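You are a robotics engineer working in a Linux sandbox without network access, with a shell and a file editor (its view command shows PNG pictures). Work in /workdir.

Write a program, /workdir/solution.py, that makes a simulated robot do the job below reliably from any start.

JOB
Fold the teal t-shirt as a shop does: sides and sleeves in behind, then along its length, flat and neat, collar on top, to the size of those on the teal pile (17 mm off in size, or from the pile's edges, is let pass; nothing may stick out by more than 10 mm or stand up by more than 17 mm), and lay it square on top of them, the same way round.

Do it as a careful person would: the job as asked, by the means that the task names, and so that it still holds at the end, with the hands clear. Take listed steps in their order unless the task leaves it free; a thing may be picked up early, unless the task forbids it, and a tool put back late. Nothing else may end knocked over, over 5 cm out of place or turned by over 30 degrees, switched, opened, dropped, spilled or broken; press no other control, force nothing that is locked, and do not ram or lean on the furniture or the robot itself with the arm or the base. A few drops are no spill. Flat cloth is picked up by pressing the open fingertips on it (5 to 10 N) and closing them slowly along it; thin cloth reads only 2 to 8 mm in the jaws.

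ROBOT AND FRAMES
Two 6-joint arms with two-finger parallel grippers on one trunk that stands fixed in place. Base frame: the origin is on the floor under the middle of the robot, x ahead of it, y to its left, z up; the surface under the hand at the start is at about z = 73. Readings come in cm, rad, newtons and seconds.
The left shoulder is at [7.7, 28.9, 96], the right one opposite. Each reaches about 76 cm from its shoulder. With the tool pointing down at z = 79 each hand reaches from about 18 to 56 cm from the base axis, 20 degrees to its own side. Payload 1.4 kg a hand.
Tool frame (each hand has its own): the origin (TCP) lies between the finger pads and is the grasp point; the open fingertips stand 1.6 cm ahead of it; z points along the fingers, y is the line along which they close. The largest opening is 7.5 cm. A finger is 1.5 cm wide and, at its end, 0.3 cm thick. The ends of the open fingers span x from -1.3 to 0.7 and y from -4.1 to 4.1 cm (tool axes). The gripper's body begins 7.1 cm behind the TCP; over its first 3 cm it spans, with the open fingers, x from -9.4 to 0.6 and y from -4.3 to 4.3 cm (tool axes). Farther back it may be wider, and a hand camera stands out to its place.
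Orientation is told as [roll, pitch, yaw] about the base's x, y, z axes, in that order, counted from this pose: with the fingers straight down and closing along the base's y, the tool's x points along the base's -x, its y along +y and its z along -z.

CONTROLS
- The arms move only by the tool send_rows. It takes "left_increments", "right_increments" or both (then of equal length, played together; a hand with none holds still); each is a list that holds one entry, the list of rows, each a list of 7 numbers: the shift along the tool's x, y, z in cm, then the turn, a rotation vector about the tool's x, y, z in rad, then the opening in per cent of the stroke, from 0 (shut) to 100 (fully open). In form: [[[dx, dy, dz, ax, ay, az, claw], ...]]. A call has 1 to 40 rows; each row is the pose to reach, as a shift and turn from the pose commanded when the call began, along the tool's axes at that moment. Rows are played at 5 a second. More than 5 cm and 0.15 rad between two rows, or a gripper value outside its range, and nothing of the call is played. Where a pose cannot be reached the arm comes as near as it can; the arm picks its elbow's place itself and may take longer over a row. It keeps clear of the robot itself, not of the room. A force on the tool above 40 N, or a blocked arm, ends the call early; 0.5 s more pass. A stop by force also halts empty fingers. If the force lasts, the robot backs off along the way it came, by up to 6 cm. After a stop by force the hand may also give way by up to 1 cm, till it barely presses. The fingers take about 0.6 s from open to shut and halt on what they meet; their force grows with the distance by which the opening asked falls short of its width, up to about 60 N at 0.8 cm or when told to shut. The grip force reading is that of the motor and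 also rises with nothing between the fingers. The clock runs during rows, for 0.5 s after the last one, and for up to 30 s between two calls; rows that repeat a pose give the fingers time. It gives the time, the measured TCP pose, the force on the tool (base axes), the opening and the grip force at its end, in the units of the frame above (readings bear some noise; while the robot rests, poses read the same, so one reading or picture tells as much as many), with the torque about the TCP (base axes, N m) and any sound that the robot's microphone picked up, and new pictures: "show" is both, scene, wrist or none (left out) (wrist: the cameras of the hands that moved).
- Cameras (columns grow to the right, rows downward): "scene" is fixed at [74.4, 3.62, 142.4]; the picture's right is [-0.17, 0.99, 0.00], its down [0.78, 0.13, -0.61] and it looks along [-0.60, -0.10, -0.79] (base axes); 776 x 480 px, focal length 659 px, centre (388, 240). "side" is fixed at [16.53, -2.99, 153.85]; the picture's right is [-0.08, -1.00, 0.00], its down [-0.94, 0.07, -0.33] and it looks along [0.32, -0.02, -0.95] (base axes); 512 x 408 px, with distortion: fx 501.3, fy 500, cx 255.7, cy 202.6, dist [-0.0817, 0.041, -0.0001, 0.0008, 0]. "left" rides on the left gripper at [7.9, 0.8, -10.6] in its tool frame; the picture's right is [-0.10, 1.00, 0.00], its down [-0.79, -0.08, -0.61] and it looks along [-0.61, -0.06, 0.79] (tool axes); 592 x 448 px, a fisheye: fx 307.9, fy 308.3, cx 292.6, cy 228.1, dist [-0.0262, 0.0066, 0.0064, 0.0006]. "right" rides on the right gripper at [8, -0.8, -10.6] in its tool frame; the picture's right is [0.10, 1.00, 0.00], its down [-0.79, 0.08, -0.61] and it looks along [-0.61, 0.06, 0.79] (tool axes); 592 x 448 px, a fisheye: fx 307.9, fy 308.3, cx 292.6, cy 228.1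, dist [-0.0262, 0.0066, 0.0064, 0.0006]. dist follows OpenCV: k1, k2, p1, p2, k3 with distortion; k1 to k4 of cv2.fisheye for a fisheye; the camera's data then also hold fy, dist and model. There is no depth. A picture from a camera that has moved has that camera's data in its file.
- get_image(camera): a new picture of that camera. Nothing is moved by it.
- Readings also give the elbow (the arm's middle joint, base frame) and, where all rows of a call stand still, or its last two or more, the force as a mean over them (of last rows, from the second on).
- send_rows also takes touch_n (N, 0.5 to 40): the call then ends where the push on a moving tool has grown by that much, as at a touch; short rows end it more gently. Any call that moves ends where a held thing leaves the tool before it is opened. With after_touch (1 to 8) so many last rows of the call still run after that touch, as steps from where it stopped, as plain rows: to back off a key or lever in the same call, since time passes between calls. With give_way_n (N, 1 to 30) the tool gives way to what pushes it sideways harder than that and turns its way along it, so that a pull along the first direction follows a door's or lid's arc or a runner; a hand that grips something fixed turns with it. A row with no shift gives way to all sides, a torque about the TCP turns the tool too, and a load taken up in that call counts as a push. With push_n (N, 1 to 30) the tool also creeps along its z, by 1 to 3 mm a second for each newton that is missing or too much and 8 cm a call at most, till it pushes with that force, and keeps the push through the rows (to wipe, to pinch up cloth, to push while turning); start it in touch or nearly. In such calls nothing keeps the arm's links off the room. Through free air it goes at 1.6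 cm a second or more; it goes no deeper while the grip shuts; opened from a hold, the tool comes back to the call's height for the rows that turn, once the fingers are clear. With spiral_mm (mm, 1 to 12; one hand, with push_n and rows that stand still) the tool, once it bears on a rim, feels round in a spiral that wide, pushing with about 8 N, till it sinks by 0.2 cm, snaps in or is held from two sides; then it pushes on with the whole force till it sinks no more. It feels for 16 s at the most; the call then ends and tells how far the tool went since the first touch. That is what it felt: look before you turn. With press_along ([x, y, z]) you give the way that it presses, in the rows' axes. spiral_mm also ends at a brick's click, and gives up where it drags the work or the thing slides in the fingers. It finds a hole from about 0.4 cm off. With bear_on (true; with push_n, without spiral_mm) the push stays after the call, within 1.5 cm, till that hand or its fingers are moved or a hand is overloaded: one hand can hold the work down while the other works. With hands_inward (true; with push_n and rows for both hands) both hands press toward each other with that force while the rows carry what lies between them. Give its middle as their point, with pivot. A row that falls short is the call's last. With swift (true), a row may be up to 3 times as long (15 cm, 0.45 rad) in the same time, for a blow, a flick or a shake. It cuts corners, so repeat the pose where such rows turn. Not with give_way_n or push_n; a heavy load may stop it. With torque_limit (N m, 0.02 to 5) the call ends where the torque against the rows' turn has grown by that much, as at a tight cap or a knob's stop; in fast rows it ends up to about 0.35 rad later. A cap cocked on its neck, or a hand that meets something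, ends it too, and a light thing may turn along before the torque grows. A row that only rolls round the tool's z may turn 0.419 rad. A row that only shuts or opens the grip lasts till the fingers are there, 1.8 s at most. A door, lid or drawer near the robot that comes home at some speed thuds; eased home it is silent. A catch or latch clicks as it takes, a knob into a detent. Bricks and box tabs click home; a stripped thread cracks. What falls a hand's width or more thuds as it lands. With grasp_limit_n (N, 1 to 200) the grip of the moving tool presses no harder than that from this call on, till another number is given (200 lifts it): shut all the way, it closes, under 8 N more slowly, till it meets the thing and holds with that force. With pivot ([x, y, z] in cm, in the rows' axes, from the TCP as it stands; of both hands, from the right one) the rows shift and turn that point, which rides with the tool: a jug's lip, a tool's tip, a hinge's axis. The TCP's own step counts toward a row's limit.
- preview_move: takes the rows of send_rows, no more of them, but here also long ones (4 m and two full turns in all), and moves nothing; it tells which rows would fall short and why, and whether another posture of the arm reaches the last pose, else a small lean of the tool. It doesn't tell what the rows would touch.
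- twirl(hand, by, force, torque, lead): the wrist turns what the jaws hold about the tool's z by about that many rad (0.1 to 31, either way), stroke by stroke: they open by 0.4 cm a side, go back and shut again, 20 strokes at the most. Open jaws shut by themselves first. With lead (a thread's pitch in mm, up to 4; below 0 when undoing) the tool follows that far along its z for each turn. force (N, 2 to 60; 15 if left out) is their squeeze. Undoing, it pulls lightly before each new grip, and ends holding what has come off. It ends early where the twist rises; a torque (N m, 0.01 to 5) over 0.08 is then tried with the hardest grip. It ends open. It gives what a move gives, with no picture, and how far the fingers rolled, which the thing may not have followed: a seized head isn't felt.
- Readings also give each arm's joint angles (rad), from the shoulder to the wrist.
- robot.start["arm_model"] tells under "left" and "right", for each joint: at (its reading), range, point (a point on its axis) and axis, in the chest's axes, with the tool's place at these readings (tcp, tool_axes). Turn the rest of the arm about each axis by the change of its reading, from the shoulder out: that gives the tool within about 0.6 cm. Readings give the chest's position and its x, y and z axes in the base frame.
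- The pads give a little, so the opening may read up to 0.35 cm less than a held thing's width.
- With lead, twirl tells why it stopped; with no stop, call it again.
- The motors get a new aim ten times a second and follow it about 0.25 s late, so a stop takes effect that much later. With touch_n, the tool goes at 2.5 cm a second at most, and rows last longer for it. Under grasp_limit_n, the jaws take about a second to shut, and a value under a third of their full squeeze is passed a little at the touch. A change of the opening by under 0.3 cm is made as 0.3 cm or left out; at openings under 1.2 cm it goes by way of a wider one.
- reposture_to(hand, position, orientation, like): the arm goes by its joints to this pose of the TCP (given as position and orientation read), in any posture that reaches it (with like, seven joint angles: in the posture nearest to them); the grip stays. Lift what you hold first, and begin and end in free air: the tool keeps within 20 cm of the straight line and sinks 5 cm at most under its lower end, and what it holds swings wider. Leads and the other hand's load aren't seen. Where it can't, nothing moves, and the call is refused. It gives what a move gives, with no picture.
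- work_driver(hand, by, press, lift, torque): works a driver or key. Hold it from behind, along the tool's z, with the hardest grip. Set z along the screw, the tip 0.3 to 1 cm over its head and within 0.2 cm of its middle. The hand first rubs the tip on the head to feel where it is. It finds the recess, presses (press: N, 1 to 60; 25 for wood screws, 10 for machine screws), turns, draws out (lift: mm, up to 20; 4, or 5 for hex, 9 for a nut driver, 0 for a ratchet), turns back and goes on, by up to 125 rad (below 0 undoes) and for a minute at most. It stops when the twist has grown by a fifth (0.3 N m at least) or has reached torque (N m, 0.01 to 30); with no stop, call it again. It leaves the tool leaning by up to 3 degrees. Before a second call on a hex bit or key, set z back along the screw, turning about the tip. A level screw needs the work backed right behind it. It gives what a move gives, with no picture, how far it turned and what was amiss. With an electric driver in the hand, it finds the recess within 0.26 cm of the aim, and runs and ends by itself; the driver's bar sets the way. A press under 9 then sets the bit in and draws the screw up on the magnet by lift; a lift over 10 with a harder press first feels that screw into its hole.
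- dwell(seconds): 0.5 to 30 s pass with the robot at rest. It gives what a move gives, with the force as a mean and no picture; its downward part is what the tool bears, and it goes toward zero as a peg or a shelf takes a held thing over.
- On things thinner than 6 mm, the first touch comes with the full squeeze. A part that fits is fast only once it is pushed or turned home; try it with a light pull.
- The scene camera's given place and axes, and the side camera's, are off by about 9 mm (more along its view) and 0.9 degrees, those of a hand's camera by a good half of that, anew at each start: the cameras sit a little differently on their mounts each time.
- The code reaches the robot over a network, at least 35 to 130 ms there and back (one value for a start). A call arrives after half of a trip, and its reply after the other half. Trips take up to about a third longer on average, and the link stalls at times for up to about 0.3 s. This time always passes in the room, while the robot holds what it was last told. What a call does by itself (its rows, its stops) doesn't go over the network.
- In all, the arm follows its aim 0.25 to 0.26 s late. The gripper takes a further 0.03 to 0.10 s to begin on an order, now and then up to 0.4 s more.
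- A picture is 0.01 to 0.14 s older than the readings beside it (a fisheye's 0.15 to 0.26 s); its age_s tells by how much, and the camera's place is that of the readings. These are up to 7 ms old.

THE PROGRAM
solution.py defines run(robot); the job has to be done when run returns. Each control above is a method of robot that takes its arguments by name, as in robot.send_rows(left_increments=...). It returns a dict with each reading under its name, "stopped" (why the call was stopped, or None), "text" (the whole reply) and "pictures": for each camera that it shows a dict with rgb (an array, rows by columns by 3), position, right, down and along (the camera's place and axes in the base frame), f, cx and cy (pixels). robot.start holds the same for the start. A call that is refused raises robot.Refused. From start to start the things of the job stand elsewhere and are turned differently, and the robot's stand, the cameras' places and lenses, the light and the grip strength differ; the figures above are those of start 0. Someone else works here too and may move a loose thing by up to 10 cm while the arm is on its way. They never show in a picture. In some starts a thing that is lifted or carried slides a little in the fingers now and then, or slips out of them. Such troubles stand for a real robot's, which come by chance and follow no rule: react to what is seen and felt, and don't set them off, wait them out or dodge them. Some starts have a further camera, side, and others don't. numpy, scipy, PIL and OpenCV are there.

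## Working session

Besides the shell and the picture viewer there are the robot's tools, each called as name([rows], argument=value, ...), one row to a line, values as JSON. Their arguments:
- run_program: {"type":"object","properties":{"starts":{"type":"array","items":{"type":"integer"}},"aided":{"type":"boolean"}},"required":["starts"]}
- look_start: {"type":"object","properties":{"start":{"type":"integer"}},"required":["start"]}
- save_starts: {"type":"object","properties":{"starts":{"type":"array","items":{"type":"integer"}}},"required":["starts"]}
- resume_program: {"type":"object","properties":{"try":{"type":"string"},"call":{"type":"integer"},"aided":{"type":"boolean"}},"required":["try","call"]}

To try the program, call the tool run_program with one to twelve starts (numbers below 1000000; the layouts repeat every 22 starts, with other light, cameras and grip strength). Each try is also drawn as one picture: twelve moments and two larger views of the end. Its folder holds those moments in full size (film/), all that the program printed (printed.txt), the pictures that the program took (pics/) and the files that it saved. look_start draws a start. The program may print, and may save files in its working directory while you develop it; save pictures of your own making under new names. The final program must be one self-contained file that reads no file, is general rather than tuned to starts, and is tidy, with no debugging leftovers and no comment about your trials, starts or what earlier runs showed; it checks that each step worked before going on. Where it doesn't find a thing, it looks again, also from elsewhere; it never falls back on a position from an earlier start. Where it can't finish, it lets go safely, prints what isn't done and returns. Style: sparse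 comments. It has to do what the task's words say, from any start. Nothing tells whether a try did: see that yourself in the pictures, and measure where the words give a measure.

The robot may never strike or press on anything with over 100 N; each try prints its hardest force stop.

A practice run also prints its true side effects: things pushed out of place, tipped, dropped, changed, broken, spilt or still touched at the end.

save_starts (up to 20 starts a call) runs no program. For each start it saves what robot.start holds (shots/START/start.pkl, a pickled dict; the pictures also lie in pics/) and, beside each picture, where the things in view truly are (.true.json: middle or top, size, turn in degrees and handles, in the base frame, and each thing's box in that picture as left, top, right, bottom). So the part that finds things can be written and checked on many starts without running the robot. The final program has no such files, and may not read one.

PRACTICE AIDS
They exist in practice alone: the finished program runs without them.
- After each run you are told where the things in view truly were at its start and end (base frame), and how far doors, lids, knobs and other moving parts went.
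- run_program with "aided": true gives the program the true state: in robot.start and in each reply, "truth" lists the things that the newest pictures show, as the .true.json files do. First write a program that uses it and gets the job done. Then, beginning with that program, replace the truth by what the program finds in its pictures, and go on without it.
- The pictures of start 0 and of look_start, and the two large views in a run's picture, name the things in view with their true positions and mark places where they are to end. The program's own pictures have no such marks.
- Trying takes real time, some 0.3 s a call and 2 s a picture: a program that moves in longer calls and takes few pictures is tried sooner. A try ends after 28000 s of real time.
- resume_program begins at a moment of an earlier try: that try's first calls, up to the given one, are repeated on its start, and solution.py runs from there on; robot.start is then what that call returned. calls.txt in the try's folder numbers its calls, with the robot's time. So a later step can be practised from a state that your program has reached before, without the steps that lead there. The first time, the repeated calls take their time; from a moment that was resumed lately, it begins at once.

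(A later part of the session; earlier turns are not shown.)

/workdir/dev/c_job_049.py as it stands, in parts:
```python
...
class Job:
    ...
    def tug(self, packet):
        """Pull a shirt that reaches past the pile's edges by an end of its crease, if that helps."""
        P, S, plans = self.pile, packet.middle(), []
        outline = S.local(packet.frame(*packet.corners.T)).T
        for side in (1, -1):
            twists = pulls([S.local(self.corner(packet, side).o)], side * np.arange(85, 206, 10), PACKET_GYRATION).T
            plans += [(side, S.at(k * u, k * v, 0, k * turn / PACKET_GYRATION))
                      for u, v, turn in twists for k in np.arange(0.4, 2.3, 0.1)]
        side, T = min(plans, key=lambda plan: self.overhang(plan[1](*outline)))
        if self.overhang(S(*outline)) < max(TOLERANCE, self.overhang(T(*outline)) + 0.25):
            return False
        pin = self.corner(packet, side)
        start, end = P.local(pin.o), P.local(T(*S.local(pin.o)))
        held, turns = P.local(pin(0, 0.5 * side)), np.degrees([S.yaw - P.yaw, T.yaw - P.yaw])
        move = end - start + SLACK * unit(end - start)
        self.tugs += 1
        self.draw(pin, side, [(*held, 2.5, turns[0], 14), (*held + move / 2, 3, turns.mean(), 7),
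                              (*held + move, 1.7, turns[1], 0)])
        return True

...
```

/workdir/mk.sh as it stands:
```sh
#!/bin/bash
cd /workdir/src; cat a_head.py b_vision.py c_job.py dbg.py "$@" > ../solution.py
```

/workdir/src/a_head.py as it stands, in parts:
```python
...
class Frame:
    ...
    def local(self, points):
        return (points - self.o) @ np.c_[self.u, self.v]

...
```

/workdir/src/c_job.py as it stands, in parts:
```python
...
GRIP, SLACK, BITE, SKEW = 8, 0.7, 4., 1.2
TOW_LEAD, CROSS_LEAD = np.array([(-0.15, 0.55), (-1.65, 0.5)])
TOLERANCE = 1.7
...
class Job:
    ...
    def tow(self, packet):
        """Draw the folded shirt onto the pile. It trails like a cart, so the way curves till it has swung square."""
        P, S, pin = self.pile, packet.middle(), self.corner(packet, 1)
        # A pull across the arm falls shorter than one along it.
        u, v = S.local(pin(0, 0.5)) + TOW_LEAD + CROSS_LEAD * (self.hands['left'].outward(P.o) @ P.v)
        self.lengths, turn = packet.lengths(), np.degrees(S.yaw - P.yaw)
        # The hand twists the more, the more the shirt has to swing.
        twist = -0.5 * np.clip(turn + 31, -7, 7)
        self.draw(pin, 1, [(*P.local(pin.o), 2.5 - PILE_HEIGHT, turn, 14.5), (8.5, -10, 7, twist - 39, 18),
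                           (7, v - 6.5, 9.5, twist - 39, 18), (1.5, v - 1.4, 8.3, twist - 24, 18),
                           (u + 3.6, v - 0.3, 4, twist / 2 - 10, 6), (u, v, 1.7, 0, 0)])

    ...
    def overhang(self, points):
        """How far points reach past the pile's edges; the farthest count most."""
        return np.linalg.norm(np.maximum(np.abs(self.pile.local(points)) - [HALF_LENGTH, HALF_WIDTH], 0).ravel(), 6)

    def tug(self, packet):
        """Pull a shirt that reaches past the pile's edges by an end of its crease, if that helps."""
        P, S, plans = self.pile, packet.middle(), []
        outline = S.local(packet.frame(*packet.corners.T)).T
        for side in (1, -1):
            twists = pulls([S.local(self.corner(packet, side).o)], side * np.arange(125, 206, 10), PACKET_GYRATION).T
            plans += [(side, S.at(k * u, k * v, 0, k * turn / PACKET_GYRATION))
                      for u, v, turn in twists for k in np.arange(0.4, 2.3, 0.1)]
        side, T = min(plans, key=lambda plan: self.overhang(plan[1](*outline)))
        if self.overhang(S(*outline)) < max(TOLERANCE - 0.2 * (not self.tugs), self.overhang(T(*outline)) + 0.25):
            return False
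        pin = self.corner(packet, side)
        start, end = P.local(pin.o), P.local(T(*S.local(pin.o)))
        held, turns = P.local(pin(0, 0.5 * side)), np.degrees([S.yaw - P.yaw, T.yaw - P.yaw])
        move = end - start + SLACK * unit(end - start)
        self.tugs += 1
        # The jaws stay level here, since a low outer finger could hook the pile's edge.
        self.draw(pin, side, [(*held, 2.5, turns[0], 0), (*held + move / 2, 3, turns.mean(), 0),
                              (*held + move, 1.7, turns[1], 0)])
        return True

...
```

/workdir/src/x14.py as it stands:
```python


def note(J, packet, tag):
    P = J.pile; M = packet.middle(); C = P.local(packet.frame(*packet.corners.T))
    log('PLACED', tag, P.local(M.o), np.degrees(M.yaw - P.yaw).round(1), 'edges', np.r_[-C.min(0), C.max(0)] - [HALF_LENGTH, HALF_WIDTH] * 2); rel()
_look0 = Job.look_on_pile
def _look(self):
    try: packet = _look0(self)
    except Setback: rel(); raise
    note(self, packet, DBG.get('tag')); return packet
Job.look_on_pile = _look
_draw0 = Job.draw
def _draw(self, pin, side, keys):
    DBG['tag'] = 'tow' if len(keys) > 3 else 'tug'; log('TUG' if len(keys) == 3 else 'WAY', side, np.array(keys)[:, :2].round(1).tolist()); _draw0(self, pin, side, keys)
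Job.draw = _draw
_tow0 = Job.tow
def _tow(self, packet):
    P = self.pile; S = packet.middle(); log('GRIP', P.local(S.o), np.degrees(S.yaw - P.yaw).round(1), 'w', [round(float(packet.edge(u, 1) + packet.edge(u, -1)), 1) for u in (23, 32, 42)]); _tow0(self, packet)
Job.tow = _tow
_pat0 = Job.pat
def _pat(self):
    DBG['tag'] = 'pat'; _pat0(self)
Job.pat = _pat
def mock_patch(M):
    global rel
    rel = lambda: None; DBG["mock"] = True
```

```bash
cd /workdir; cat dev/un.py | head -60; cat dev/t73.py
```

```text
# offline measuring of unaided tries from their pictures and the reported end truth
import sys,os,glob,json,re,importlib.util,numpy as np,cv2
spec=importlib.util.spec_from_file_location('F','/workdir/dev/final_053.py'); F=importlib.util.module_from_spec(spec); spec.loader.exec_module(F)
from types import SimpleNamespace as NS
np.set_printoptions(precision=1,suppress=True,linewidth=200)
Frame,rad=F.Frame,F.rad
PILES={0:(43.7,36.8,-18),1:(47.7,38.8,5),2:(35.9,41.8,0),3:(32,32,8),4:(40.1,60.3,18),5:(46.9,44.9,-29),6:(46.9,41.3,12),7:(48.6,40.3,18),8:(38.9,30.3,7),9:(30.8,44.9,5),10:(40.6,59.8,2),11:(53.2,46.5,15),12:(50.8,46.6,19),13:(44,42,27),14:(46.2,39.7,-7),15:(49,42.5,9),16:(34.5,35.8,0),17:(41.5,55.5,-21),18:(43.5,47.5,-29),19:(34,49.2,31),20:(37.5,42.2,19),21:(45.2,46.9,-21)}
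def view(f,fix=None):
    p=json.load(open(f[:-4]+'.json')); p['rgb']=cv2.imread(f)[...,::-1].copy()
    R=np.c_[p['right'],p['down'],p['along']]; R=F.mat(F.vec(R)); e=np.array(p['position'],float)
    if fix is not None: e=e+fix[0]; R=fix[1]@R
    lens=np.array([0,0,-15.]); arm=NS(q=np.zeros(6),pose=lambda:(e-R@lens,R),lens=lens,lens_axes=np.eye(3))
    v=F.View(p,arm); v.name=os.path.basename(f)[:3]; v.e0,v.R0=e,R; return v
def ortho(view,Fr,ur,vr,z=0,k=12):
    U,V=np.meshgrid(np.arange(ur[1],ur[0],-1/k),np.arange(vr[1],vr[0],-1/k),indexing='ij'); q=view.project(Fr(U,V,z)).astype(np.float32)
    im=cv2.remap(view.picture['rgb'],q[...,0],q[...,1],cv2.INTER_CUBIC)[...,::-1]
    return np.clip(im*(170/np.percentile(view.picture['rgb'],90)),0,255).astype(np.uint8).copy(), (lambda u,v:(int((vr[1]-v)*k),int((ur[1]-u)*k)))
def sheet(ims,cols,name='m.png'):
    ims=list(ims)+[ims[0]*0]*(-len(ims)%cols); cv2.imwrite('/workdir/dev/'+name,np.vstack([np.hstack(ims[i:i+cols]) for i in range(0,len(ims),cols)]))
def overviews(d):
    """survey overview and all later pictures from the same place, plus the correction that the true pile gives"""
    n=int(d.split('start')[1]); x,y,a=PILES[n%22]; Q=Frame((x,y,77.2),rad(a))
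    fs=[f for f in sorted(glob.glob(d+'/pics/*_left.png')) if not os.path.exists(f.replace('left','right'))]
    k=[int(os.path.basename(f)[:3]) for f in fs]; pos=np.array([json.load(open(f[:-4]+'.json'))['position'] for f in fs])
    i0=[i for i in range(2,len(k)-2) if k[i+2]-k[i]<=4][0]
    same=[i0]+[i for i in range(i0+5,len(fs)) if np.linalg.norm(pos[i]-pos[-1])<1.8]
    v=view(fs[same[0]]); fr=F.find_print(v,Q,8,15); pr=F.Print(fr).fit([v],(12,8,4,2),(0.3,2.)); fr=pr.frame
    T=F.mat((Q.yaw-fr.yaw)*F.UP); eye=Q.o+T@(v.eye-fr.o); fix=(eye-v.e0,T@v.R@v.R0.T)
    return Q,fix,[fs[i] for i in same],[fs[i-1] for i in same]
exec(open('/workdir/dev/un.py').read())
from scipy.ndimage import gaussian_filter1d,median_filter
def heights(views,Fr,zs,k=6,win=5.):
    U,V=np.meshgrid(np.arange(17,-17,-1/k),np.arange(15,-15,-1/k),indexing='ij'); G=lambda a,s:cv2.GaussianBlur(a,(0,0),s)
    gs=[np.log(v.picture['rgb'].astype(np.float32).sum(2)+10) for v in views]; sc=[]
    for z in zs:
        o=[]
        for v,g in zip(views,gs):
            q=v.project(Fr(U,V,z)).astype(np.float32); a=cv2.remap(G(g,0.7),q[...,0],q[...,1],cv2.INTER_LINEAR); a=a-G(a,2.5); o.append(a/np.sqrt(G(a*a,2.5)+2e-5))
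        sc.append(G(o[0]*o[1],win))
    sc=gaussian_filter1d(np.array(sc),1,axis=0); return median_filter(np.array(zs)[sc.argmax(0)],5),sc.max(0)
ims=[]; run=sys.argv[1]
for l in open(f'/workdir/dev/end{run}.txt'):
    n,*x=l.split(); x=list(map(float,x)); d=f'/workdir/runs/{run}_start{n}'
    Q,fix,fs,prev=overviews(d); E=Frame((x[4],x[5],77.2),rad(x[6]+90)); com,neck=E.local(np.array([*x[:2],0])),E.local(np.array([*x[2:4],0]))
    v=view(fs[-1],fix); top=F.find_print(v,Q.at(0,0,3),14,45)
    s=F.Outline('packet',top.at(-F.CENTRE,0,-3)).fit([v],(30,15,8,4,3),(0.01,0.03)); M=s.middle(); C=E.local(s.frame(*s.corners.T)); L=M.local(s.frame(*s.corners.T))
    print(n,'tugs',len(fs)-3,'true com',com,'neck',neck,'| seen neck',E.local(s.neck()),'yaw %.1f'%np.degrees(M.yaw-E.yaw),'edges(near,right,far,left)',np.r_[-C.min(0),C.max(0)]-[11.45,9.45]*2,'size',np.ptp(L,axis=0))
    im,g=ortho(v,E,(-16,16),(-14,14),1.,12); cv2.rectangle(im,g(11.45,9.45),g(-11.45,-9.45),(0,255,255),1); cv2.putText(im,n,(4,14),0,0.5,(0,255,255),1)
    cv2.polylines(im,[np.array([g(*c) for c in C])],True,(255,0,255),1); cv2.circle(im,g(*com),3,(0,0,255),-1); cv2.circle(im,g(*neck),3,(0,0,255),-1); ims.append(im)
sheet(ims,4)
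```

```bash
cd /workdir; grep -n "TOW_LEAD, " dev/final_053.py; for d in runs/054_start* runs/052_start* runs/051_start*; do n=${d##*start}; echo -n "$d L$((n%22)) "; grep -E "^GRIP" $d/log.txt | head -1 | tr '\n' ' '; grep -E "^PLACED tow" $d/log.txt | head -1; echo; done 2>/dev/null | grep GRIP | cut -c6-200
```

```text
669:TOW_LEAD, CROSS_LEAD = np.array([(0.05, 0.55), (-1.65, 0.5)])
054_start104821 L13 GRIP [  9.29 -27.35] -32.3 w [18.6, 19.3, 20.5] PLACED tow [ 0.26 -0.09] -1.5 edges [-0.36  1.35  0.26  0.77]
054_start183771 L5 GRIP [ 10.89 -26.4 ] -27.5 w [17.7, 19.2, 17.6] PLACED tow [-0.15  0.9 ] 4.1 edges [ 1.24 -0.88  0.79  1.16]
054_start263622 L18 GRIP [ 11.9  -26.24] -30.5 w [17.6, 18.1, 16.7] PLACED tow [0.51 0.19] 0.4 edges [-0.28  0.23  0.97  0.47]
054_start292 L6 GRIP [  7.24 -27.11] -30.3 w [17.9, 18.8, 17.7] PLACED tow [0.95 0.67] 2.0 edges [-0.46 -0.36  1.47  1.  ]
054_start319 L11 GRIP [  5.41 -27.91] -36.7 w [17.7, 17.9, 16.8] PLACED tow [-0.14 -0.09] -6.4 edges [0.74 0.47 0.69 0.38]
054_start361 L9 GRIP [  9.87 -27.92] -29.4 w [18.7, 20.0, 17.4] PLACED tow [0.88 0.35] 1.0 edges [0.47 0.23 1.5  1.19]
054_start380 L6 GRIP [  7.61 -27.62] -29.4 w [17.4, 17.4, 15.9] PLACED tow [ 0.16 -0.2 ] -0.6 edges [ 0.2  -0.15  0.59 -0.68]
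054_start402 L6 GRIP [  7.08 -27.09] -29.5 w [17.7, 18.7, 17.7] PLACED tow [1.01 0.81] 3.0 edges [-0.21 -0.53  2.13  1.14]
054_start407 L11 GRIP [  5.35 -28.13] -32.3 w [17.4, 18.6, 17.8] PLACED tow [-0.06  0.09] -4.8 edges [0.69 0.43 0.7  0.16]
054_start562605 L21 GRIP [ 11.42 -26.63] -27.9 w [18.3, 19.5, 18.2] PLACED tow [-0.52 -0.22] -2.6 edges [ 1.05  0.86 -0.08  0.29]
054_start642459 L15 GRIP [  7.06 -28.23] -29.5 w [17.9, 18.9, 18.1] PLACED tow [0.2  0.45] -1.3 edges [ 0.33 -0.11  0.85  0.5 ]
054_start892018 L6 GRIP [  8.54 -27.29] -33.2 w [18.0, 19.2, 17.8] PLACED tow [0.52 0.31] 1.2 edges [ 0.36 -0.15  1.65  1.  ]
052_start401 L5 GRIP [  8.85 -27.29] -24.9 w [18.5, 19.0, 19.4] PLACED tow [0.09 0.76] -0.8 edges [ 0.51 -0.34  0.75  1.11]
052_start402 L6 GRIP [  6.52 -26.71] -40.6 w [18.0, 18.9, 19.1] PLACED tow [1.33 0.06] 3.7 edges [-0.6   0.37  2.61  0.86]
052_start404 L8 GRIP [  9.91 -26.79] -30.8 w [17.8, 19.4, 19.0] PLACED tow [ 0.37 -0.28] -1.6 edges [-0.33  1.1   0.49  0.24]
052_start405 L9 GRIP [ 10.92 -26.83] -30.1 w [17.8, 20.2, 19.8] PLACED tow [0.04 0.29] 1.0 edges [0.8  1.12 0.34 1.49]
052_start406 L10 GRIP [ 10.23 -26.87] -28.0 w [18.5, 19.6, 18.9] PLACED tow [0.84 0.74] 2.8 edges [-0.23  0.23  1.52  1.62]
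052_start407 L11 GRIP [  4.83 -28.09] -33.5 w [17.8, 19.2, 18.0] PLACED tow [ 0.22 -0.16] -4.1 edges [0.46 0.96 0.92 0.27]
052_start408 L12 GRIP [  5.79 -27.43] -31.9 w [17.4, 18.3, 18.4] PLACED tow [ 0.68 -0.4 ] -2.9 edges [ 0.2   0.55  1.7  -0.41]
052_start409 L13 GRIP [  9.17 -26.91] -33.0 w [19.0, 19.7, 17.5] PLACED tow [0.84 0.54] 0.3 edges [-0.24  0.15  1.38  0.84]
052_start411 L15 GRIP [  6.67 -28.28] -32.2 w [18.1, 18.9, 18.0] PLACED tow [1.19 0.09] -1.0 edges [-0.35  0.51  2.02  0.43]
052_start413 L17 GRIP [  9.86 -26.19] -31.7 w [18.1, 18.8, 18.3] PLACED tow [0.72 0.07] 0.2 edges [-0.1   0.42  1.58  0.45]
052_start414 L18 GRIP [ 13.56 -26.39] -37.0 w [17.1, 18.5, 18.3] PLACED tow [ 0.64 -0.48] -3.2 edges [-0.21  0.82  1.05 -0.53]
052_start415 L19 GRIP [  9.69 -27.61] -30.2 w [18.1, 19.9, 18.3] PLACED tow [1.29 0.48] 2.2 edges [-0.52  0.17  2.38  1.34]
051_start360 L8 GRIP [ 11.03 -26.46] -27.8 w [18.4, 19.0, 18.7] PLACED tow [ 0.49 -0.79] -2.9 edges [-0.3   1.41  0.65 -0.54]
051_start364 L12 GRIP [  6.57 -26.91] -34.2 w [18.5, 19.6, 18.9] PLACED tow [-0.37 -1.33] -6.9 edges [ 0.52  2.66  0.19 -0.56]
051_start374 L0 GRIP [ 11.27 -26.92] -31.5 w [18.1, 19.2, 18.3] PLACED tow [-0.15 -0.21] -1.6 edges [ 0.58  0.6  -0.07 -0.01]
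051_start377 L3 GRIP [ 10.59 -26.84] -32.8 w [18.2, 19.1, 18.3] PLACED tow [ 0.75 -0.33] -1.5 edges [-0.34  0.61  1.23 -0.04]
051_start380 L6 GRIP [  6.56 -27.06] -27.8 w [16.8, 17.8, 17.6] PLACED tow [ 0.12 -0.79] -5.3 edges [ 0.57  1.93  0.91 -0.85]
051_start381 L7 GRIP [  6.52 -27.01] -32.3 w [18.5, 20.1, 18.6] PLACED tow [ 0.4  -0.76] -4.8 edges [0.14 1.88 1.06 0.34]
051_start384 L10 GRIP [ 11.33 -26.84] -34.1 w [18.8, 19.4, 18.7] PLACED tow [-0.38 -0.52] -2.1 edges [ 0.68  1.1  -0.04  0.01]
051_start385 L11 GRIP [  5.24 -27.99] -31.4 w [18.9, 19.7, 19.9] PLACED tow [-0.29 -1.59] -8.1 edges [ 1.34  3.3   0.78 -0.13]
051_start387 L13 GRIP [  9.76 -27.45] -30.9 w [19.5, 20.1, 20.7] PLACED tow [ 0.05 -0.05] -0.4 edges [0.3  1.18 0.47 1.06]
051_start389 L15 GRIP [  7.1  -28.36] -36.7 w [17.8, 20.0, 19.1] PLACED tow [ 0.18 -0.51] -3.1 edges [0.35 1.85 0.98 1.22]
051_start392 L18 GRIP [ 11.84 -26.7 ] -27.9 w [17.6, 19.0, 19.5] PLACED tow [ 0.7  -0.93] -2.7 edges [-0.33  1.51  1.01 -0.8 ]
051_start394 L20 GRIP [  9.78 -27.27] -28.1 w [18.5, 19.7, 18.3] PLACED tow [-0.04 -0.77] -2.7 edges [ 0.53  1.48  0.19 -0.22]
```

```bash
cd /workdir; python3 - <<'E'
import re
p='src/c_job.py'; s=open(p).read()
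s=s.replace("np.array([(-0.15, 0.55), (-1.65, 0.5)])","np.array([(-0.3, 0.5), (-1.65, 0.5)])")
s=s.replace("max(TOLERANCE - 0.2 * (not self.tugs), self.overhang(T(*outline)) + 0.25)","max(TOLERANCE, self.overhang(T(*outline)) + 0.25)")
s=s.replace("""        # The hand twists the more, the more the shirt has to swing.
        twist = -0.5 * np.clip(turn + 31, -7, 7)
""","""        # The hand twists the more, the more the shirt has to swing and the shorter its way is.
        twist = -0.5 * np.clip(turn + 31, -7, 7) + 1.5 * np.clip(7 - P.local(S.o)[0], 0, 2)
""")
open(p,'w').write(s)
E
grep -n "TOW_LEAD, \|max(TOLERANCE\|twist = -0.5" src/c_job.py; ./mk.sh x14.py; time python3 dev/mock2.py q 4 9 11 18 2>&1 | tail -20; python3 -c "
import random; random.seed(2812); x=[random.randrange(1000,10**6) for _ in range(14)]; print([(n,n%22) for n in x])"
```

```text
8:TOW_LEAD, CROSS_LEAD = np.array([(-0.3, 0.5), (-1.65, 0.5)])
376:        twist = -0.5 * np.clip(turn + 31, -7, 7) + 1.5 * np.clip(7 - P.local(S.o)[0], 0, 2)
411:        if self.overhang(S(*outline)) < max(TOLERANCE, self.overhang(T(*outline)) + 0.25):
TUG -1 [[-8.3, -5.7], [-9.2, -6.2], [-10.1, -6.8]]
PLACED tug [0.5 1.5] 1.1 edges [-0.31 -1.27  0.6   1.68]
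TUG -1 [[-8.3, -5.7], [-9.2, -6.2], [-10.1, -6.8]]
PLACED pat [0.5 1.5] 1.1 edges [-0.31 -1.27  0.6   1.68]
The shirt is folded and lies on the pile.
== 18 #102 go_home t=236.6
#43 slide t=103.0 gap 14.2 at 11/16 stand 12.6 elbow 31
#50 survey t=120.2 gap 51.7 at 1/2 stand 15.7 swift elbow 41 lean 6
GRIP [ 10.45 -27.51] -30.7 w [18.9, 18.9, 18.9]
WAY 1 [[6.4, -17.4], [8.5, -10.0], [7.0, 1.4], [1.5, 6.5], [-7.0, 7.6], [-10.6, 7.9]]
PLACED tow [ 0.5 -1.5] 1.1 edges [-0.31  1.73  0.6  -1.32]
TUG 1 [[-8.6, 5.3], [-9.2, 6.2], [-9.8, 7.1]]
#69 draw t=164.6 gap 52.3 at 0/12 stand 15.7 elbow 25
PLACED tug [ 0.5 -1.5] 1.1 edges [-0.31  1.73  0.6  -1.32]
TUG 1 [[-8.6, 5.3], [-9.2, 6.2], [-9.8, 7.1]]
#78 draw t=182.8 gap 52.3 at 0/12 stand 15.7 elbow 25
PLACED tug [ 0.5 -1.5] 1.1 edges [-0.31  1.73  0.6  -1.32]
TUG 1 [[-8.6, 5.3], [-9.2, 6.2], [-9.8, 7.1]]
#87 draw t=201.0 gap 52.3 at 0/12 stand 15.7 elbow 25
PLACED pat [ 0.5 -1.5] 1.1 edges [-0.31  1.73  0.6  -1.32]
[(675725, 17), (122431, 1), (739501, 15), (112342, 10), (454186, 18), (491702, 2), (415665, 19), (47720, 2), (693513, 7), (483886, 18), (413301, 9), (72290, 20), (356219, 17), (903018, 6)]
real	0m25.847s
user	0m25.684s
sys	0m0.132s
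```

```bash
cd /workdir; cat src/b_vision.py
```

```text
def pixels(picture, points):
    """Where points given in a fisheye camera's own axes lie in its picture."""
    x, y, z = np.moveaxis(points, -1, 0)
    r = np.hypot(x, y) + 1e-9
    angle = np.minimum(np.arctan2(r, z), 1.5)
    scale = angle * np.polyval(np.r_[picture['dist'][3::-1], 1], angle ** 2) / r
    return np.stack([picture['cx'] + picture['f'] * x * scale, picture['cy'] + picture['fy'] * y * scale], -1)


def peak(score):
    """Column, row and height of the highest inner point of an array, between the cells."""
    row, col = np.add(np.unravel_index(score[1:-1, 1:-1].argmax(), np.subtract(score.shape, 2)), 1)

    def between(a, b, c):
        return np.clip((a - c) / (2 * (a - 2 * b + c) - 1e-9), -1, 1)

    return (col + between(*score[row, col - 1:col + 2]), row + between(*score[row - 1:row + 2, col]),
            score[row, col])


def fingertip(rgb, near, side, reach=26):
    corners = np.array([(-2, 1.5), (0, 0), (2.5, 0.5), (6.5, 16), (8, 50), (-33, 50), (-26, 38)])
    wedge = np.zeros((256, 240), np.uint8)
    cv2.fillPoly(wedge, [((corners * [side, 1] + [30.5, 14.5]) * 4 - 0.5).round().astype(np.int32)], 255)
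    wedge = cv2.resize(wedge, (60, 64), interpolation=cv2.INTER_AREA).astype(np.float32)
    wedge = cv2.GaussianBlur(wedge, (0, 0), 0.8)[4:44, 8:52]
    x, y = near.round().astype(int)
    dark = -np.log(rgb[y - 10 - reach:y + 30 + reach, x - 22 - reach:x + 22 + reach, 1].astype(np.float32) + 8)
    col, row, score = peak(cv2.matchTemplate(dark, wedge, cv2.TM_CCOEFF_NORMED))
    return np.array([x + col - reach, y + row - reach]) if score > 0.7 else None


class View:
    """A hand camera's picture, sorted by colour, with the pose of the hand that took it."""

    def __init__(self, picture, arm):
        self.picture, self.arm, self.q = picture, arm, arm.q.copy()
        self.tip, self.R = arm.pose()
        self.lens, self.moved, self.agreement = arm.lens, np.zeros(6), 0.
        red, green, blue = np.moveaxis(cv2.GaussianBlur(picture['rgb'].astype(np.float32), (0, 0), 0.8) + 3, -1, 0)
        tint, cool = np.log(green / red), np.log(blue / green)
        top = ground((20, 76), (-46, 66), TABLE, 0.7)
        t, c, g = (self.on(image, top) for image in (tint, cool, green))
        top = (t - c > 0.1) & (c < -0.06) & (c > -0.45) & (t > -0.2) & (t < 0.25) & (g > 35)
        t, c, g = (np.median(x[top]) for x in (t, c, g)) if top.any() else (0.05, -0.2, 120)
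        self.tint, cool, self.red = tint - t, cool - c, np.log(red)
        self.teal = (self.tint > 0.19) & (cool > 0.03) & (green > 18)
        self.table = (np.abs(self.tint) < 0.1) & (np.abs(cool) < 0.085) & (green > 22)
        self.lit = self.table & (green > 0.4 * g)
        self.print = (self.tint < 0.19) & (cool > 0.06) & (red > 0.4 * g)

    @property
    def eye(self):
        return self.tip + self.R @ self.lens

    def project(self, points):
        return pixels(self.picture, (points - self.eye) @ self.R @ self.arm.lens_axes)

    def sample(self, image, at, order=1):
        return map_coordinates(image.astype(np.float32), [at[..., 1], at[..., 0]], order=order, cval=0)

    def on(self, image, points):
        return self.sample(image, self.project(points))

    def move(self, step):
        self.tip, self.R, self.moved = self.tip + step[:3], mat(step[3:]) @ self.R, self.moved + step


class Shape:
    """Corners in a frame, each free to give a little, and the points between them that a camera can see."""

    def __init__(self, frame, nominal, give, mix):
        self.frame, self.nominal, self.give, self.mix = frame, nominal, give, mix
        self.offset = np.zeros_like(nominal)

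    @property
    def corners(self):
        return self.nominal + self.offset

    def move(self, step):
        self.frame = Frame(self.frame.o + [step[0], step[1], 0], self.frame.yaw + step[2])
        self.offset = self.offset + step[3:].reshape(2, -1).T

    def fit(self, views, reaches, doubt=(0.4, 1.5)):
        """Adjust the shape and the hands' poses (in doubt by so many cm and degrees) to what the views show."""
        size = 3 + self.offset.size
        spread = np.r_[10., 10., 0.3, self.give.T.ravel(), np.tile(np.repeat([doubt[0], rad(doubt[1])], 3), len(views))]
        for reach in reaches:
            matches = [self.match(view, reach) for view in views]
            for _ in range(3):
                normal = np.diag(spread ** -2.)
                pull = np.concatenate([np.zeros(3), self.offset.T.ravel()] + [v.moved for v in views]) / spread ** 2
                for i, (view, (index, seen, across)) in enumerate(zip(views, matches)):
                    points = self.points(view)[index]
                    miss, *nudged = (((view.project(points + d) - seen) * across).sum(1)
                                     for d in np.vstack([np.zeros(3), 0.01 * np.eye(3)]))
                    slope = (np.stack(nudged, 1) - miss[:, None]) / 0.01
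                    J = np.zeros((len(index), len(spread)))
                    J[:, :size] = np.c_[slope[:, :2], np.cross(points - self.frame.o, slope)[:, 2],
                                        (slope @ self.frame.u)[:, None] * self.mix[index],
                                        (slope @ self.frame.v)[:, None] * self.mix[index]]
                    J[:, size + 6 * i:size + 6 * i + 6] = -np.c_[slope, np.cross(points - view.tip, slope)]
                    weight = 1 / ((reach / 6 + 0.3) ** 2 + 0.06 ** 2 * (slope ** 2).sum(1) + miss ** 2)
                    normal += J.T @ (weight[:, None] * J)
                    pull += J.T @ (weight * miss)
                step = -np.linalg.solve(normal, pull)
                self.move(step[:size])
                for view, part in zip(views, step[size:].reshape(-1, 6)):
                    view.move(part)
        for view in views:
            view.agreement = self.agreement(view)
        return self


class Outline(Shape):
    """The shirt's outline at one of the STAGES."""

    def __init__(self, stage, frame):
        left, right = STAGES[stage]
        table = np.array(left + [(u, -v, *rest) for u, v, *rest in right[-2:0:-1]])
        self.stage, count, mix, self.side = stage, len(table), [], []
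        for i in range(count):
            parts = max(1, round(np.linalg.norm(table[(i + 1) % count, :2] - table[i, :2])))
            for k in (np.arange(parts) + 0.5) / parts:
                mix.append((1 - k) * np.eye(count)[i] + k * np.eye(count)[(i + 1) % count])
                self.side.append(i)
        super().__init__(frame, table[:, :2], table[:, 2:4], np.array(mix))
        self.radius = (self.mix @ table[:, 4])[:, None]
        self.used = np.ones(len(mix), bool)

    def normals(self):
        along = (np.roll(self.corners, -1, 0) - self.corners)[self.side]
        along /= np.linalg.norm(along, axis=1)[:, None]
        return np.outer(along[:, 0], self.frame.v) - np.outer(along[:, 1], self.frame.u)

    def points(self, view):
        """Where the lines of sight graze the rounded edge."""
        out = self.normals()
        core = self.frame(*(self.mix @ self.corners).T) + self.radius * (UP - out)
        across, down = ((core - view.eye) * out).sum(1)[:, None], (core - view.eye)[:, 2:]
        return core + self.radius * (across * UP - down * out) / np.hypot(across, down)

    def across(self, view):
        points, out = self.points(view), self.normals()
        at = view.project(points)
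        along = view.project(points + 0.1 * np.cross(out, UP)) - at
        across = np.c_[along[:, 1], -along[:, 0]] / (np.linalg.norm(along, axis=1)[:, None] + 1e-9)
        return at, across * np.sign(((view.project(points + 0.1 * out) - at) * across).sum(1))[:, None]

    def match(self, view, reach):
        """The nearest steps from teal to table, across the outline."""
        at, across = self.across(view)
        s = np.arange(-reach - 4., reach + 5.)
        line = at[:, None] + s[None, :, None] * across[:, None]
        tint = view.sample(view.tint, line)
        teal, table = (view.sample(mask, line, 0) > 0 for mask in (view.teal, view.table))
        edge = teal[:, 1:-7] & teal[:, 2:-6] & teal[:, 4:-4] & ~teal[:, 5:-3] & table[:, 7:-1] & table[:, 8:]
        index = np.flatnonzero(edge.any(1) & self.used)
        k = np.where(edge[index], np.abs(s[4:-4]), np.inf).argmin(1) + 4
        near = tint[index[:, None], k[:, None] + np.arange(-3, 5)]
        inside, outside = near[:, :2].mean(1)[:, None], near[:, 6:].mean(1)[:, None]
        offset = s[k] - 1.5 + np.clip((near[:, 2:6] - outside) / (inside - outside + 1e-6), 0, 1).sum(1)
        return index, at[index] + offset[:, None] * across[index], across[index]

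    def agreement(self, view):
        """The share of the outline in sight that lies on an edge."""
        at, across = self.across(view)
        clear = self.used.copy()
        for s in (-12, -6, 6, 12):
            clear &= view.sample(view.teal | view.lit, at + s * across, 0) > 0
        return clear[self.match(view, 6)[0]].sum() / (clear.sum() + 3)

    def edge(self, u, sign):
        """How far to one side the outline lies at u, below the sleeves."""
        corners = self.corners[(self.nominal[:, 1] * sign > 9) & (self.nominal[:, 1] * sign < 17)]
        corners = corners[corners[:, 0].argsort()]
        return sign * np.interp(u, *corners.T)

    def axis(self, near, far):
        """The frame midway between the sides, from u = near to far."""
        u = np.linspace(near, far, 7)
        slope, v = np.polyfit(u, (self.edge(u, 1) - self.edge(u, -1)) / 2, 1)
        return Frame(self.frame(0, v), self.frame.yaw + np.arctan(slope))

    def middle(self):
        """The frame at the middle of the folded shirt."""
        axis = self.axis(CREASE, 42)
        return axis.at((self.end(axis, 0) + axis.local(self.neck())[0] + CENTRE + HALF_LENGTH - NECK) / 2, 0)

    def end(self, frame, v):
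        """Where the near end lies along a frame, at v."""
        corners = frame.local(self.frame(*self.corners[self.nominal[:, 0] == self.nominal[0, 0]].T))
        corners = corners[corners[:, 1].argsort()]
        return np.interp(v, corners[:, 1], corners[:, 0])

    def neck(self):
        return self.frame(*self.offset[self.nominal[:, 0] >= NECK].mean(0) + [NECK, 0])

    def lengths(self):
        """How far the corners of the folded shirt's near end lie behind the neck."""
        return (self.neck() - self.frame(*self.corners[NEAR_END].T)) @ self.middle().u

    def near(self, u, v):
        """How far the outline has given next to a point."""
        return (self.mix @ self.offset)[np.linalg.norm(self.mix @ self.nominal - [u, v], axis=1).argmin()]


class Print(Shape):
    """The dots on a folded shirt."""

    def __init__(self, frame):
        super().__init__(frame, DOTS, np.full(DOTS.shape, 0.03), np.eye(len(DOTS)))

    def points(self, view):
        return self.frame(*self.corners.T, -DOT_DEPTHS)

    def match(self, view, reach, cell=0.1):
        half = round(1.25 * DOT_RADIUS / cell)
        r = np.hypot(*np.mgrid[-half:half + 1, -half:half + 1]) * cell
        disc = cv2.GaussianBlur((r < DOT_RADIUS).astype(np.float32), (0, 0), 1.5)
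        span = half + round(min(1.6, 0.4 + reach / 10) / cell)
        v, u = np.meshgrid(*[np.arange(-span, span + 1) * cell] * 2)
        index, seen = [], []
        for i, dot in enumerate(self.points(view)):
            patch = Frame(dot, self.frame.yaw)
            at = view.project(patch(u, v))
            col, row, score = peak(cv2.matchTemplate(view.sample(view.red, at), disc, cv2.TM_CCOEFF_NORMED))
            around = np.s_[round(row):round(row) + 2 * half + 1, round(col):round(col) + 2 * half + 1]
            if score > 0.7 and view.sample(view.teal | view.print, at[around]).mean() > 0.85:
                index += [i, i]
                seen += [view.project(patch((row + half - span) * cell, (col + half - span) * cell))] * 2
        return np.array(index, int), np.reshape(seen, (-1, 2)), np.tile(np.eye(2), (len(index) // 2, 1))

    def agreement(self, view):
        return len(self.match(view, 2)[0]) / DOTS.size


def polygon(corners, yaw, half, cell):
    """A mask with x down and y across whose middle cell is the origin of the corners."""
    mask = np.zeros((2 * half + 1, 2 * half + 1), np.uint8)
    at = Frame(np.zeros(3), yaw)(*np.transpose(corners))[:, 1::-1] / cell + half
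    cv2.fillPoly(mask, [(at * 16).round().astype(np.int32)], 255, cv2.LINE_AA, 4)
    return mask.astype(np.float32) / 255


def ground(xs, ys, z, cell):
    x, y = np.meshgrid(np.arange(*xs, cell), np.arange(*ys, cell), indexing='ij')
    return np.dstack([x, y, np.full(x.shape, z)])


def cloth_map(views, grid, pile):
    """1 where the views show teal and -1 where they show the table, and the print; the pile is left out."""
    teal, table, dots = (sum(v.on(getattr(v, name), grid) for v in views) for name in ('teal', 'lit', 'print'))
    apart = (np.abs(pile.local(grid)) > [HALF_LENGTH + 3, HALF_WIDTH + 3]).any(-1)
    return (teal - table) / np.maximum(teal + table, 1) * apart, dots / len(views) * apart


def box(near, far, half):
    return np.array([(near, half), (far, half), (far, -half), (near, -half)])


def search(grid, yaws, layers):
    """The best score and frame; layers(yaw) gives pairs of a map over the grid and a mask to lay on it."""
    found = []
    for yaw in yaws:
        score = sum(cv2.filter2D(image.astype(np.float32), -1, mask, borderType=cv2.BORDER_CONSTANT)
                    for image, mask in layers(yaw))
        at = np.unravel_index(score.argmax(), score.shape)
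        found.append((score[at], Frame(grid[at], yaw)))
    return max(found, key=lambda pair: pair[0])


def find_shirt(views, pile, stages=STAGES):
    """The stage and place that cover most teal and least table; the print tells a folded shirt's way round."""
    grid = ground((5, 95), (-55, 70), TABLE + 1, 1.)
    cloth, dots = cloth_map(views, grid, pile)
    best, shirt = 200, None
    for stage in stages:
        folded = stage == 'packet'
        middle = CENTRE if folded else MIDDLE
        corners = Outline(stage, None).nominal - [middle, 0]

        def layers(yaw):
            yield cloth, polygon(corners, yaw, 31, 1.)
            if folded:
                yield dots, polygon(box(-10, 1, 7), yaw, 15, 1.) - polygon(box(1, 12, 7), yaw, 15, 1.)

        score, frame = search(grid, rad(np.arange(-180, 180, 4) if folded else np.arange(-48, 49, 3)), layers)
        if score > best:
            best, shirt = score, Outline(stage, frame.at(-middle, 0, -1))
    return shirt


def misfit(shirt, views, pile):
    """The area of cloth outside the outline and of bare table inside it."""
    local = ground((-12, 58), (-35, 35), 0., 0.5)
    cloth, _ = cloth_map(views, shirt.frame(local[..., 0], local[..., 1], 0.5), pile)
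    inside = polygon(shirt.corners - [23, 0], 0., 70, 0.5)[:-1, :-1] > 0.5
    outside, inside = (~binary_dilation(m, iterations=4) for m in (inside, ~inside))
    return 0.25 * ((cloth[outside] > 0.9).sum() + (cloth[inside] < -0.9).sum())


def find_print(view, near, radius, turn):
    """The middle of a folded shirt's top, if its print is seen within radius and turn (degrees) of the frame near."""
    cell, span = 0.5, np.array([-1, 1]) * (radius + 12)
    grid = ground(near.o[0] + span, near.o[1] + span, near.o[2] - DOT_DEPTHS.mean(), cell)
    teal, table, dots = (view.on(m, grid) for m in (view.teal, view.table, view.print))
    ring = DOT_RADIUS * np.array([(np.cos(a), np.sin(a)) for a in np.arange(12) * np.pi / 6])

    def layers(yaw):
        spots = sum(polygon(dot + ring, yaw, 30, cell) for dot in DOTS)
        plain = polygon(box(1 - HALF_LENGTH, HALF_LENGTH - 1, HALF_WIDTH - 1), yaw, 30, cell) - spots
        return (dots - teal, spots / spots.sum()), (teal - table - dots, plain / plain.sum())

    score, frame = search(grid, near.yaw + rad(np.arange(-turn, turn + 1, 3)), layers)
    return frame.at(0, 0, DOT_DEPTHS.mean()) if score > 0.8 else None
```

```bash
cd /workdir; cat src/a_head.py src/b_vision.py src/c_job.py > solution.py; cp solution.py dev/final_055.py; awk 'length>120' solution.py | wc -l; python3 -c "import solution; print('ok')"; python3 -m pyflakes solution.py 2>&1 | head; grep -n "truth\|open(\|pickle\|DBG" solution.py; wc -l solution.py
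```

```text
0
ok
python3.13: No module named pyflakes
1186 solution.py
```

run_program(starts=[3654,8773,303082,311769,240232,241120,418214,453321,287856,778555,122431,413301])

```text
start 3654: the program ran to its end; ended at 213 s after 76 calls; force stops 0; side effects: none; picture: runs/055_start3654/film.png
truly, at the start (base frame, cm): teal t-shirt middle [49.4, -9.8, 73.2], its own corners (two of the hem, then the upper outer ends) [[32.5, -32.8, 73.2], [22.2, -1.2, 73.2], [52.4, 17.7, 73.3], [68.1, -30.2, 73.3]], the middle of its top edge [68.7, -3.5, 73.2], 100% lying open; folded teal t-shirt middle [35.9, 41.8, 76.1], turned -90.0 degrees; folded teal t-shirt middle [37.0, 40.9, 74.0], turned -92.0 degrees
truly, at the end (base frame, cm): teal t-shirt middle [34.7, 42.3, 78.3], its own corners (two of the hem, then the upper outer ends) [[42.8, 44.5, 78.2], [43.4, 41.9, 78.3], [38.7, 46.4, 78.5], [35.3, 42.7, 77.7]], the middle of its top edge [46.4, 42.4, 77.3], 28% lying open; folded teal t-shirt middle [35.9, 41.8, 76.1], turned -89.0 degrees; folded teal t-shirt middle [37.0, 40.9, 74.0], turned -92.0 degrees
The shirt is folded and lies on the pile.

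start 8773: the program ran to its end; ended at 219 s after 77 calls; force stops 0; side effects: none; picture: runs/055_start8773/film.png
truly, at the start (base frame, cm): teal t-shirt middle [46.2, 11.1, 73.2], its own corners (two of the hem, then the upper outer ends) [[26.1, -9.1, 73.2], [20.6, 23.7, 73.2], [53.4, 37.9, 73.3], [61.7, -11.9, 73.3]], the middle of its top edge [66.2, 14.4, 73.2], 100% lying open; folded teal t-shirt middle [41.5, 55.5, 76.1], turned -111.0 degrees; folded teal t-shirt middle [42.1, 54.8, 74.0], turned -114.0 degrees
truly, at the end (base frame, cm): teal t-shirt middle [39.8, 57.1, 78.3], its own corners (two of the hem, then the upper outer ends) [[48.3, 57.8, 78.1], [46.4, 53.9, 77.9], [40.5, 53.1, 78.1], [40.4, 56.0, 77.9]], the middle of its top edge [51.3, 53.0, 77.3], 31% lying open; folded teal t-shirt middle [41.5, 55.7, 76.1], turned -110.0 degrees; folded teal t-shirt middle [42.1, 54.8, 74.0], turned -114.0 degrees
The shirt is folded and lies on the pile.

start 303082: the program ran to its end; ended at 236 s after 84 calls; force stops 0; side effects: none; picture: runs/055_start303082/film.png
truly, at the start (base frame, cm): teal t-shirt middle [42.4, 9.3, 73.2], its own corners (two of the hem, then the upper outer ends) [[16.7, -3.1, 73.2], [22.5, 29.7, 73.2], [58.1, 32.2, 73.3], [49.4, -17.5, 73.3]], the middle of its top edge [62.4, 5.8, 73.2], 100% lying open; folded teal t-shirt middle [40.6, 59.8, 76.1], turned -88.0 degrees
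truly, at the end (base frame, cm): teal t-shirt middle [39.0, 59.0, 78.4], its own corners (two of the hem, then the upper outer ends) [[47.4, 61.4, 78.5], [47.5, 59.3, 78.6], [41.3, 61.7, 79.4], [37.2, 63.0, 78.5]], the middle of its top edge [50.4, 59.3, 77.7], 27% lying open
The shirt is folded and lies on the pile.

start 311769: the program ran to its end; ended at 214 s after 77 calls; force stops 0; side effects: none; picture: runs/055_start311769/film.png
truly, at the start (base frame, cm): teal t-shirt middle [55.1, 2.7, 73.2], its own corners (two of the hem, then the upper outer ends) [[32.5, -14.7, 73.2], [31.4, 18.6, 73.2], [65.8, 28.3, 73.3], [67.4, -22.1, 73.3]], the middle of its top edge [75.4, 3.4, 73.2], 100% lying open; folded teal t-shirt middle [48.6, 40.3, 76.1], turned -72.0 degrees; folded teal t-shirt middle [49.9, 40.2, 74.0], turned -75.0 degrees
truly, at the end (base frame, cm): teal t-shirt middle [47.4, 39.5, 78.3], its own corners (two of the hem, then the upper outer ends) [[53.9, 42.5, 78.9], [55.6, 41.1, 78.3], [48.6, 43.1, 78.7], [49.9, 40.1, 77.7]], the middle of its top edge [58.7, 42.4, 77.3], 29% lying open; folded teal t-shirt middle [48.5, 40.3, 76.1], turned -72.0 degrees; folded teal t-shirt middle [49.9, 40.2, 74.0], turned -75.0 degrees
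The shirt is folded and lies on the pile.

start 240232: the program ran to its end; ended at 198 s after 76 calls; force stops 0; side effects: none; picture: runs/055_start240232/film.png
truly, at the start (base frame, cm): teal t-shirt middle [50.4, -9.3, 73.2], its own corners (two of the hem, then the upper outer ends) [[32.5, -31.5, 73.2], [23.6, 0.6, 73.2], [54.8, 18.0, 73.3], [68.1, -30.6, 73.3]], the middle of its top edge [69.9, -4.0, 73.2], 100% lying open; folded teal t-shirt middle [46.2, 39.7, 76.1], turned -97.0 degrees; folded teal t-shirt middle [47.1, 38.2, 74.0], turned -99.0 degrees
truly, at the end (base frame, cm): teal t-shirt middle [44.2, 39.5, 78.4], its own corners (two of the hem, then the upper outer ends) [[51.9, 41.7, 78.3], [52.3, 38.0, 78.6], [43.5, 38.5, 78.3], [44.3, 42.8, 78.3]], the middle of its top edge [56.2, 36.3, 77.3], 30% lying open; folded teal t-shirt middle [46.2, 39.7, 76.1], turned -97.0 degrees; folded teal t-shirt middle [47.1, 38.2, 74.0], turned -99.0 degrees
The shirt is folded and lies on the pile.

start 241120: the program ran to its end; ended at 207 s after 76 calls; force stops 0; side effects: none; picture: runs/055_start241120/film.png
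truly, at the start (base frame, cm): teal t-shirt middle [48.6, -5.9, 73.2], its own corners (two of the hem, then the upper outer ends) [[23.1, -18.7, 73.2], [28.3, 14.2, 73.2], [63.9, 17.2, 73.3], [56.0, -32.6, 73.3]], the middle of its top edge [68.6, -9.1, 73.2], 100% lying open; folded teal t-shirt middle [43.7, 36.8, 76.1], turned -108.0 degrees; folded teal t-shirt middle [44.3, 35.9, 74.0], turned -111.0 degrees
truly, at the end (base frame, cm): teal t-shirt middle [42.1, 37.1, 78.3], its own corners (two of the hem, then the upper outer ends) [[49.4, 35.3, 78.5], [50.4, 34.6, 78.2], [44.3, 38.8, 78.5], [45.2, 35.2, 78.0]], the middle of its top edge [52.6, 32.1, 77.3], 29% lying open; folded teal t-shirt middle [43.7, 36.9, 76.1], turned -108.0 degrees; folded teal t-shirt middle [44.3, 35.9, 74.0], turned -111.0 degrees
The shirt is folded and lies on the pile.

start 418214: the program ran to its end; ended at 218 s after 76 calls; force stops 0; side effects: none; picture: runs/055_start418214/film.png
truly, at the start (base frame, cm): teal t-shirt middle [44.4, -4.5, 73.2], its own corners (two of the hem, then the upper outer ends) [[22.0, -22.1, 73.2], [20.6, 11.2, 73.2], [54.8, 21.2, 73.3], [56.9, -29.2, 73.3]], the middle of its top edge [64.7, -3.6, 73.2], 100% lying open; folded teal t-shirt middle [34.5, 35.8, 76.1], turned -90.0 degrees; folded teal t-shirt middle [35.6, 34.9, 74.0], turned -93.0 degrees
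truly, at the end (base frame, cm): teal t-shirt middle [32.9, 36.6, 78.3], its own corners (two of the hem, then the upper outer ends) [[40.5, 38.1, 78.1], [41.2, 36.1, 78.3], [33.6, 36.5, 77.6], [33.1, 40.5, 78.0]], the middle of its top edge [44.7, 37.3, 77.6], 29% lying open; folded teal t-shirt middle [34.5, 35.8, 76.1], turned -90.0 degrees; folded teal t-shirt middle [35.6, 34.9, 74.0], turned -93.0 degrees
The shirt is folded and lies on the pile.

start 453321: the program ran to its end; ended at 213 s after 80 calls; force stops 0; side effects: none; picture: runs/055_start453321/film.png
truly, at the start (base frame, cm): teal t-shirt middle [51.4, -2.6, 73.2], its own corners (two of the hem, then the upper outer ends) [[30.0, -21.4, 73.2], [26.8, 11.7, 73.2], [60.4, 23.6, 73.3], [65.3, -26.7, 73.3]], the middle of its top edge [71.6, -0.7, 73.2], 100% lying open
truly, at the end (base frame, cm): teal t-shirt middle [51.1, 45.5, 78.4], its own corners (two of the hem, then the upper outer ends) [[59.3, 48.7, 78.2], [59.0, 46.1, 78.1], [54.4, 51.3, 79.0], [47.5, 46.7, 78.0]], the middle of its top edge [62.9, 46.6, 77.3], 27% lying open; folded teal t-shirt middle [53.1, 46.5, 76.1], turned -75.0 degrees; folded teal t-shirt middle [54.5, 46.7, 74.0], turned -78.0 degrees
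Not done: the shirt lies on the pile, but an edge is 21 mm off

start 287856: the program ran to its end; ended at 213 s after 79 calls; force stops 0; side effects: none; picture: runs/055_start287856/film.png
truly, at the start (base frame, cm): teal t-shirt middle [47.6, -15.5, 73.2], its own corners (two of the hem, then the upper outer ends) [[24.6, -32.3, 73.2], [24.3, 1.0, 73.2], [58.9, 9.8, 73.3], [59.3, -40.6, 73.3]], the middle of its top edge [67.9, -15.4, 73.2], 100% lying open; folded teal t-shirt middle [38.9, 30.3, 76.1], turned -83.0 degrees; folded teal t-shirt middle [40.2, 30.1, 74.0], turned -85.0 degrees
truly, at the end (base frame, cm): teal t-shirt middle [37.4, 30.1, 78.4], its own corners (two of the hem, then the upper outer ends) [[45.8, 31.6, 78.3], [45.3, 30.3, 78.1], [40.1, 35.1, 78.6], [35.9, 32.5, 78.0]], the middle of its top edge [48.9, 32.5, 77.3], 27% lying open; folded teal t-shirt middle [38.9, 30.3, 76.1], turned -83.0 degrees; folded teal t-shirt middle [40.2, 30.1, 74.0], turned -85.0 degrees
The shirt is folded and lies on the pile.

start 778555: the program ran to its end; ended at 250 s after 95 calls; force stops 0; side effects: none; picture: runs/055_start778555/film.png
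truly, at the start (base frame, cm): teal t-shirt middle [43.3, -3.4, 73.2], its own corners (two of the hem, then the upper outer ends) [[17.4, -15.3, 73.2], [23.7, 17.3, 73.2], [59.4, 19.2, 73.3], [49.8, -30.4, 73.3]], the middle of its top edge [63.2, -7.3, 73.2], 100% lying open; folded teal t-shirt middle [34.0, 49.2, 76.1], turned -59.0 degrees
truly, at the end (base frame, cm): teal t-shirt middle [31.4, 48.8, 78.3], its own corners (two of the hem, then the upper outer ends) [[37.4, 55.8, 78.6], [40.4, 51.6, 78.6], [32.7, 52.7, 79.1], [26.7, 50.8, 78.1]], the middle of its top edge [41.6, 53.5, 77.3], 29% lying open; folded teal t-shirt middle [33.9, 49.2, 76.1], turned -59.0 degrees; folded teal t-shirt middle [35.2, 48.7, 74.0], turned -62.0 degrees
The shirt is folded and lies on the pile.

start 122431: the program ran to its end; ended at 235 s after 80 calls; force stops 0; side effects: none; picture: runs/055_start122431/film.png
truly, at the start (base frame, cm): teal t-shirt middle [52.8, -10.3, 73.2], its own corners (two of the hem, then the upper outer ends) [[25.7, -19.2, 73.2], [35.7, 12.6, 73.2], [71.3, 10.3, 73.3], [56.1, -37.8, 73.3]], the middle of its top edge [72.1, -16.4, 73.2], 100% lying open
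truly, at the end (base frame, cm): teal t-shirt middle [46.1, 38.8, 78.4], its own corners (two of the hem, then the upper outer ends) [[54.1, 40.5, 78.1], [54.1, 39.0, 78.6], [48.5, 41.8, 78.9], [47.2, 42.1, 78.1]], the middle of its top edge [57.7, 39.1, 77.3], 28% lying open; folded teal t-shirt middle [47.7, 38.9, 76.1], turned -85.0 degrees; folded teal t-shirt middle [49.0, 38.4, 74.0], turned -88.0 degrees
The shirt is folded and lies on the pile.

start 413301: the program ran to its end; ended at 213 s after 81 calls; force stops 0; side effects: none; picture: runs/055_start413301/film.png
truly, at the start (base frame, cm): teal t-shirt middle [47.3, 10.7, 73.2], its own corners (two of the hem, then the upper outer ends) [[24.4, -6.3, 73.2], [23.9, 27.0, 73.2], [58.4, 36.1, 73.3], [59.2, -14.3, 73.3]], the middle of its top edge [67.6, 11.0, 73.2], 100% lying open; folded teal t-shirt middle [30.8, 44.9, 76.1], turned -85.0 degrees; folded teal t-shirt middle [32.2, 44.5, 74.0], turned -88.0 degrees
truly, at the end (base frame, cm): teal t-shirt middle [29.3, 45.5, 78.4], its own corners (two of the hem, then the upper outer ends) [[34.8, 47.4, 78.3], [37.2, 44.8, 78.4], [29.3, 41.1, 78.1], [27.7, 47.2, 78.7]], the middle of its top edge [42.2, 45.6, 77.3], 30% lying open; folded teal t-shirt middle [30.8, 45.0, 76.1], turned -84.0 degrees; folded teal t-shirt middle [32.2, 44.5, 74.0], turned -88.0 degrees
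The shirt is folded and lies on the pile.
```

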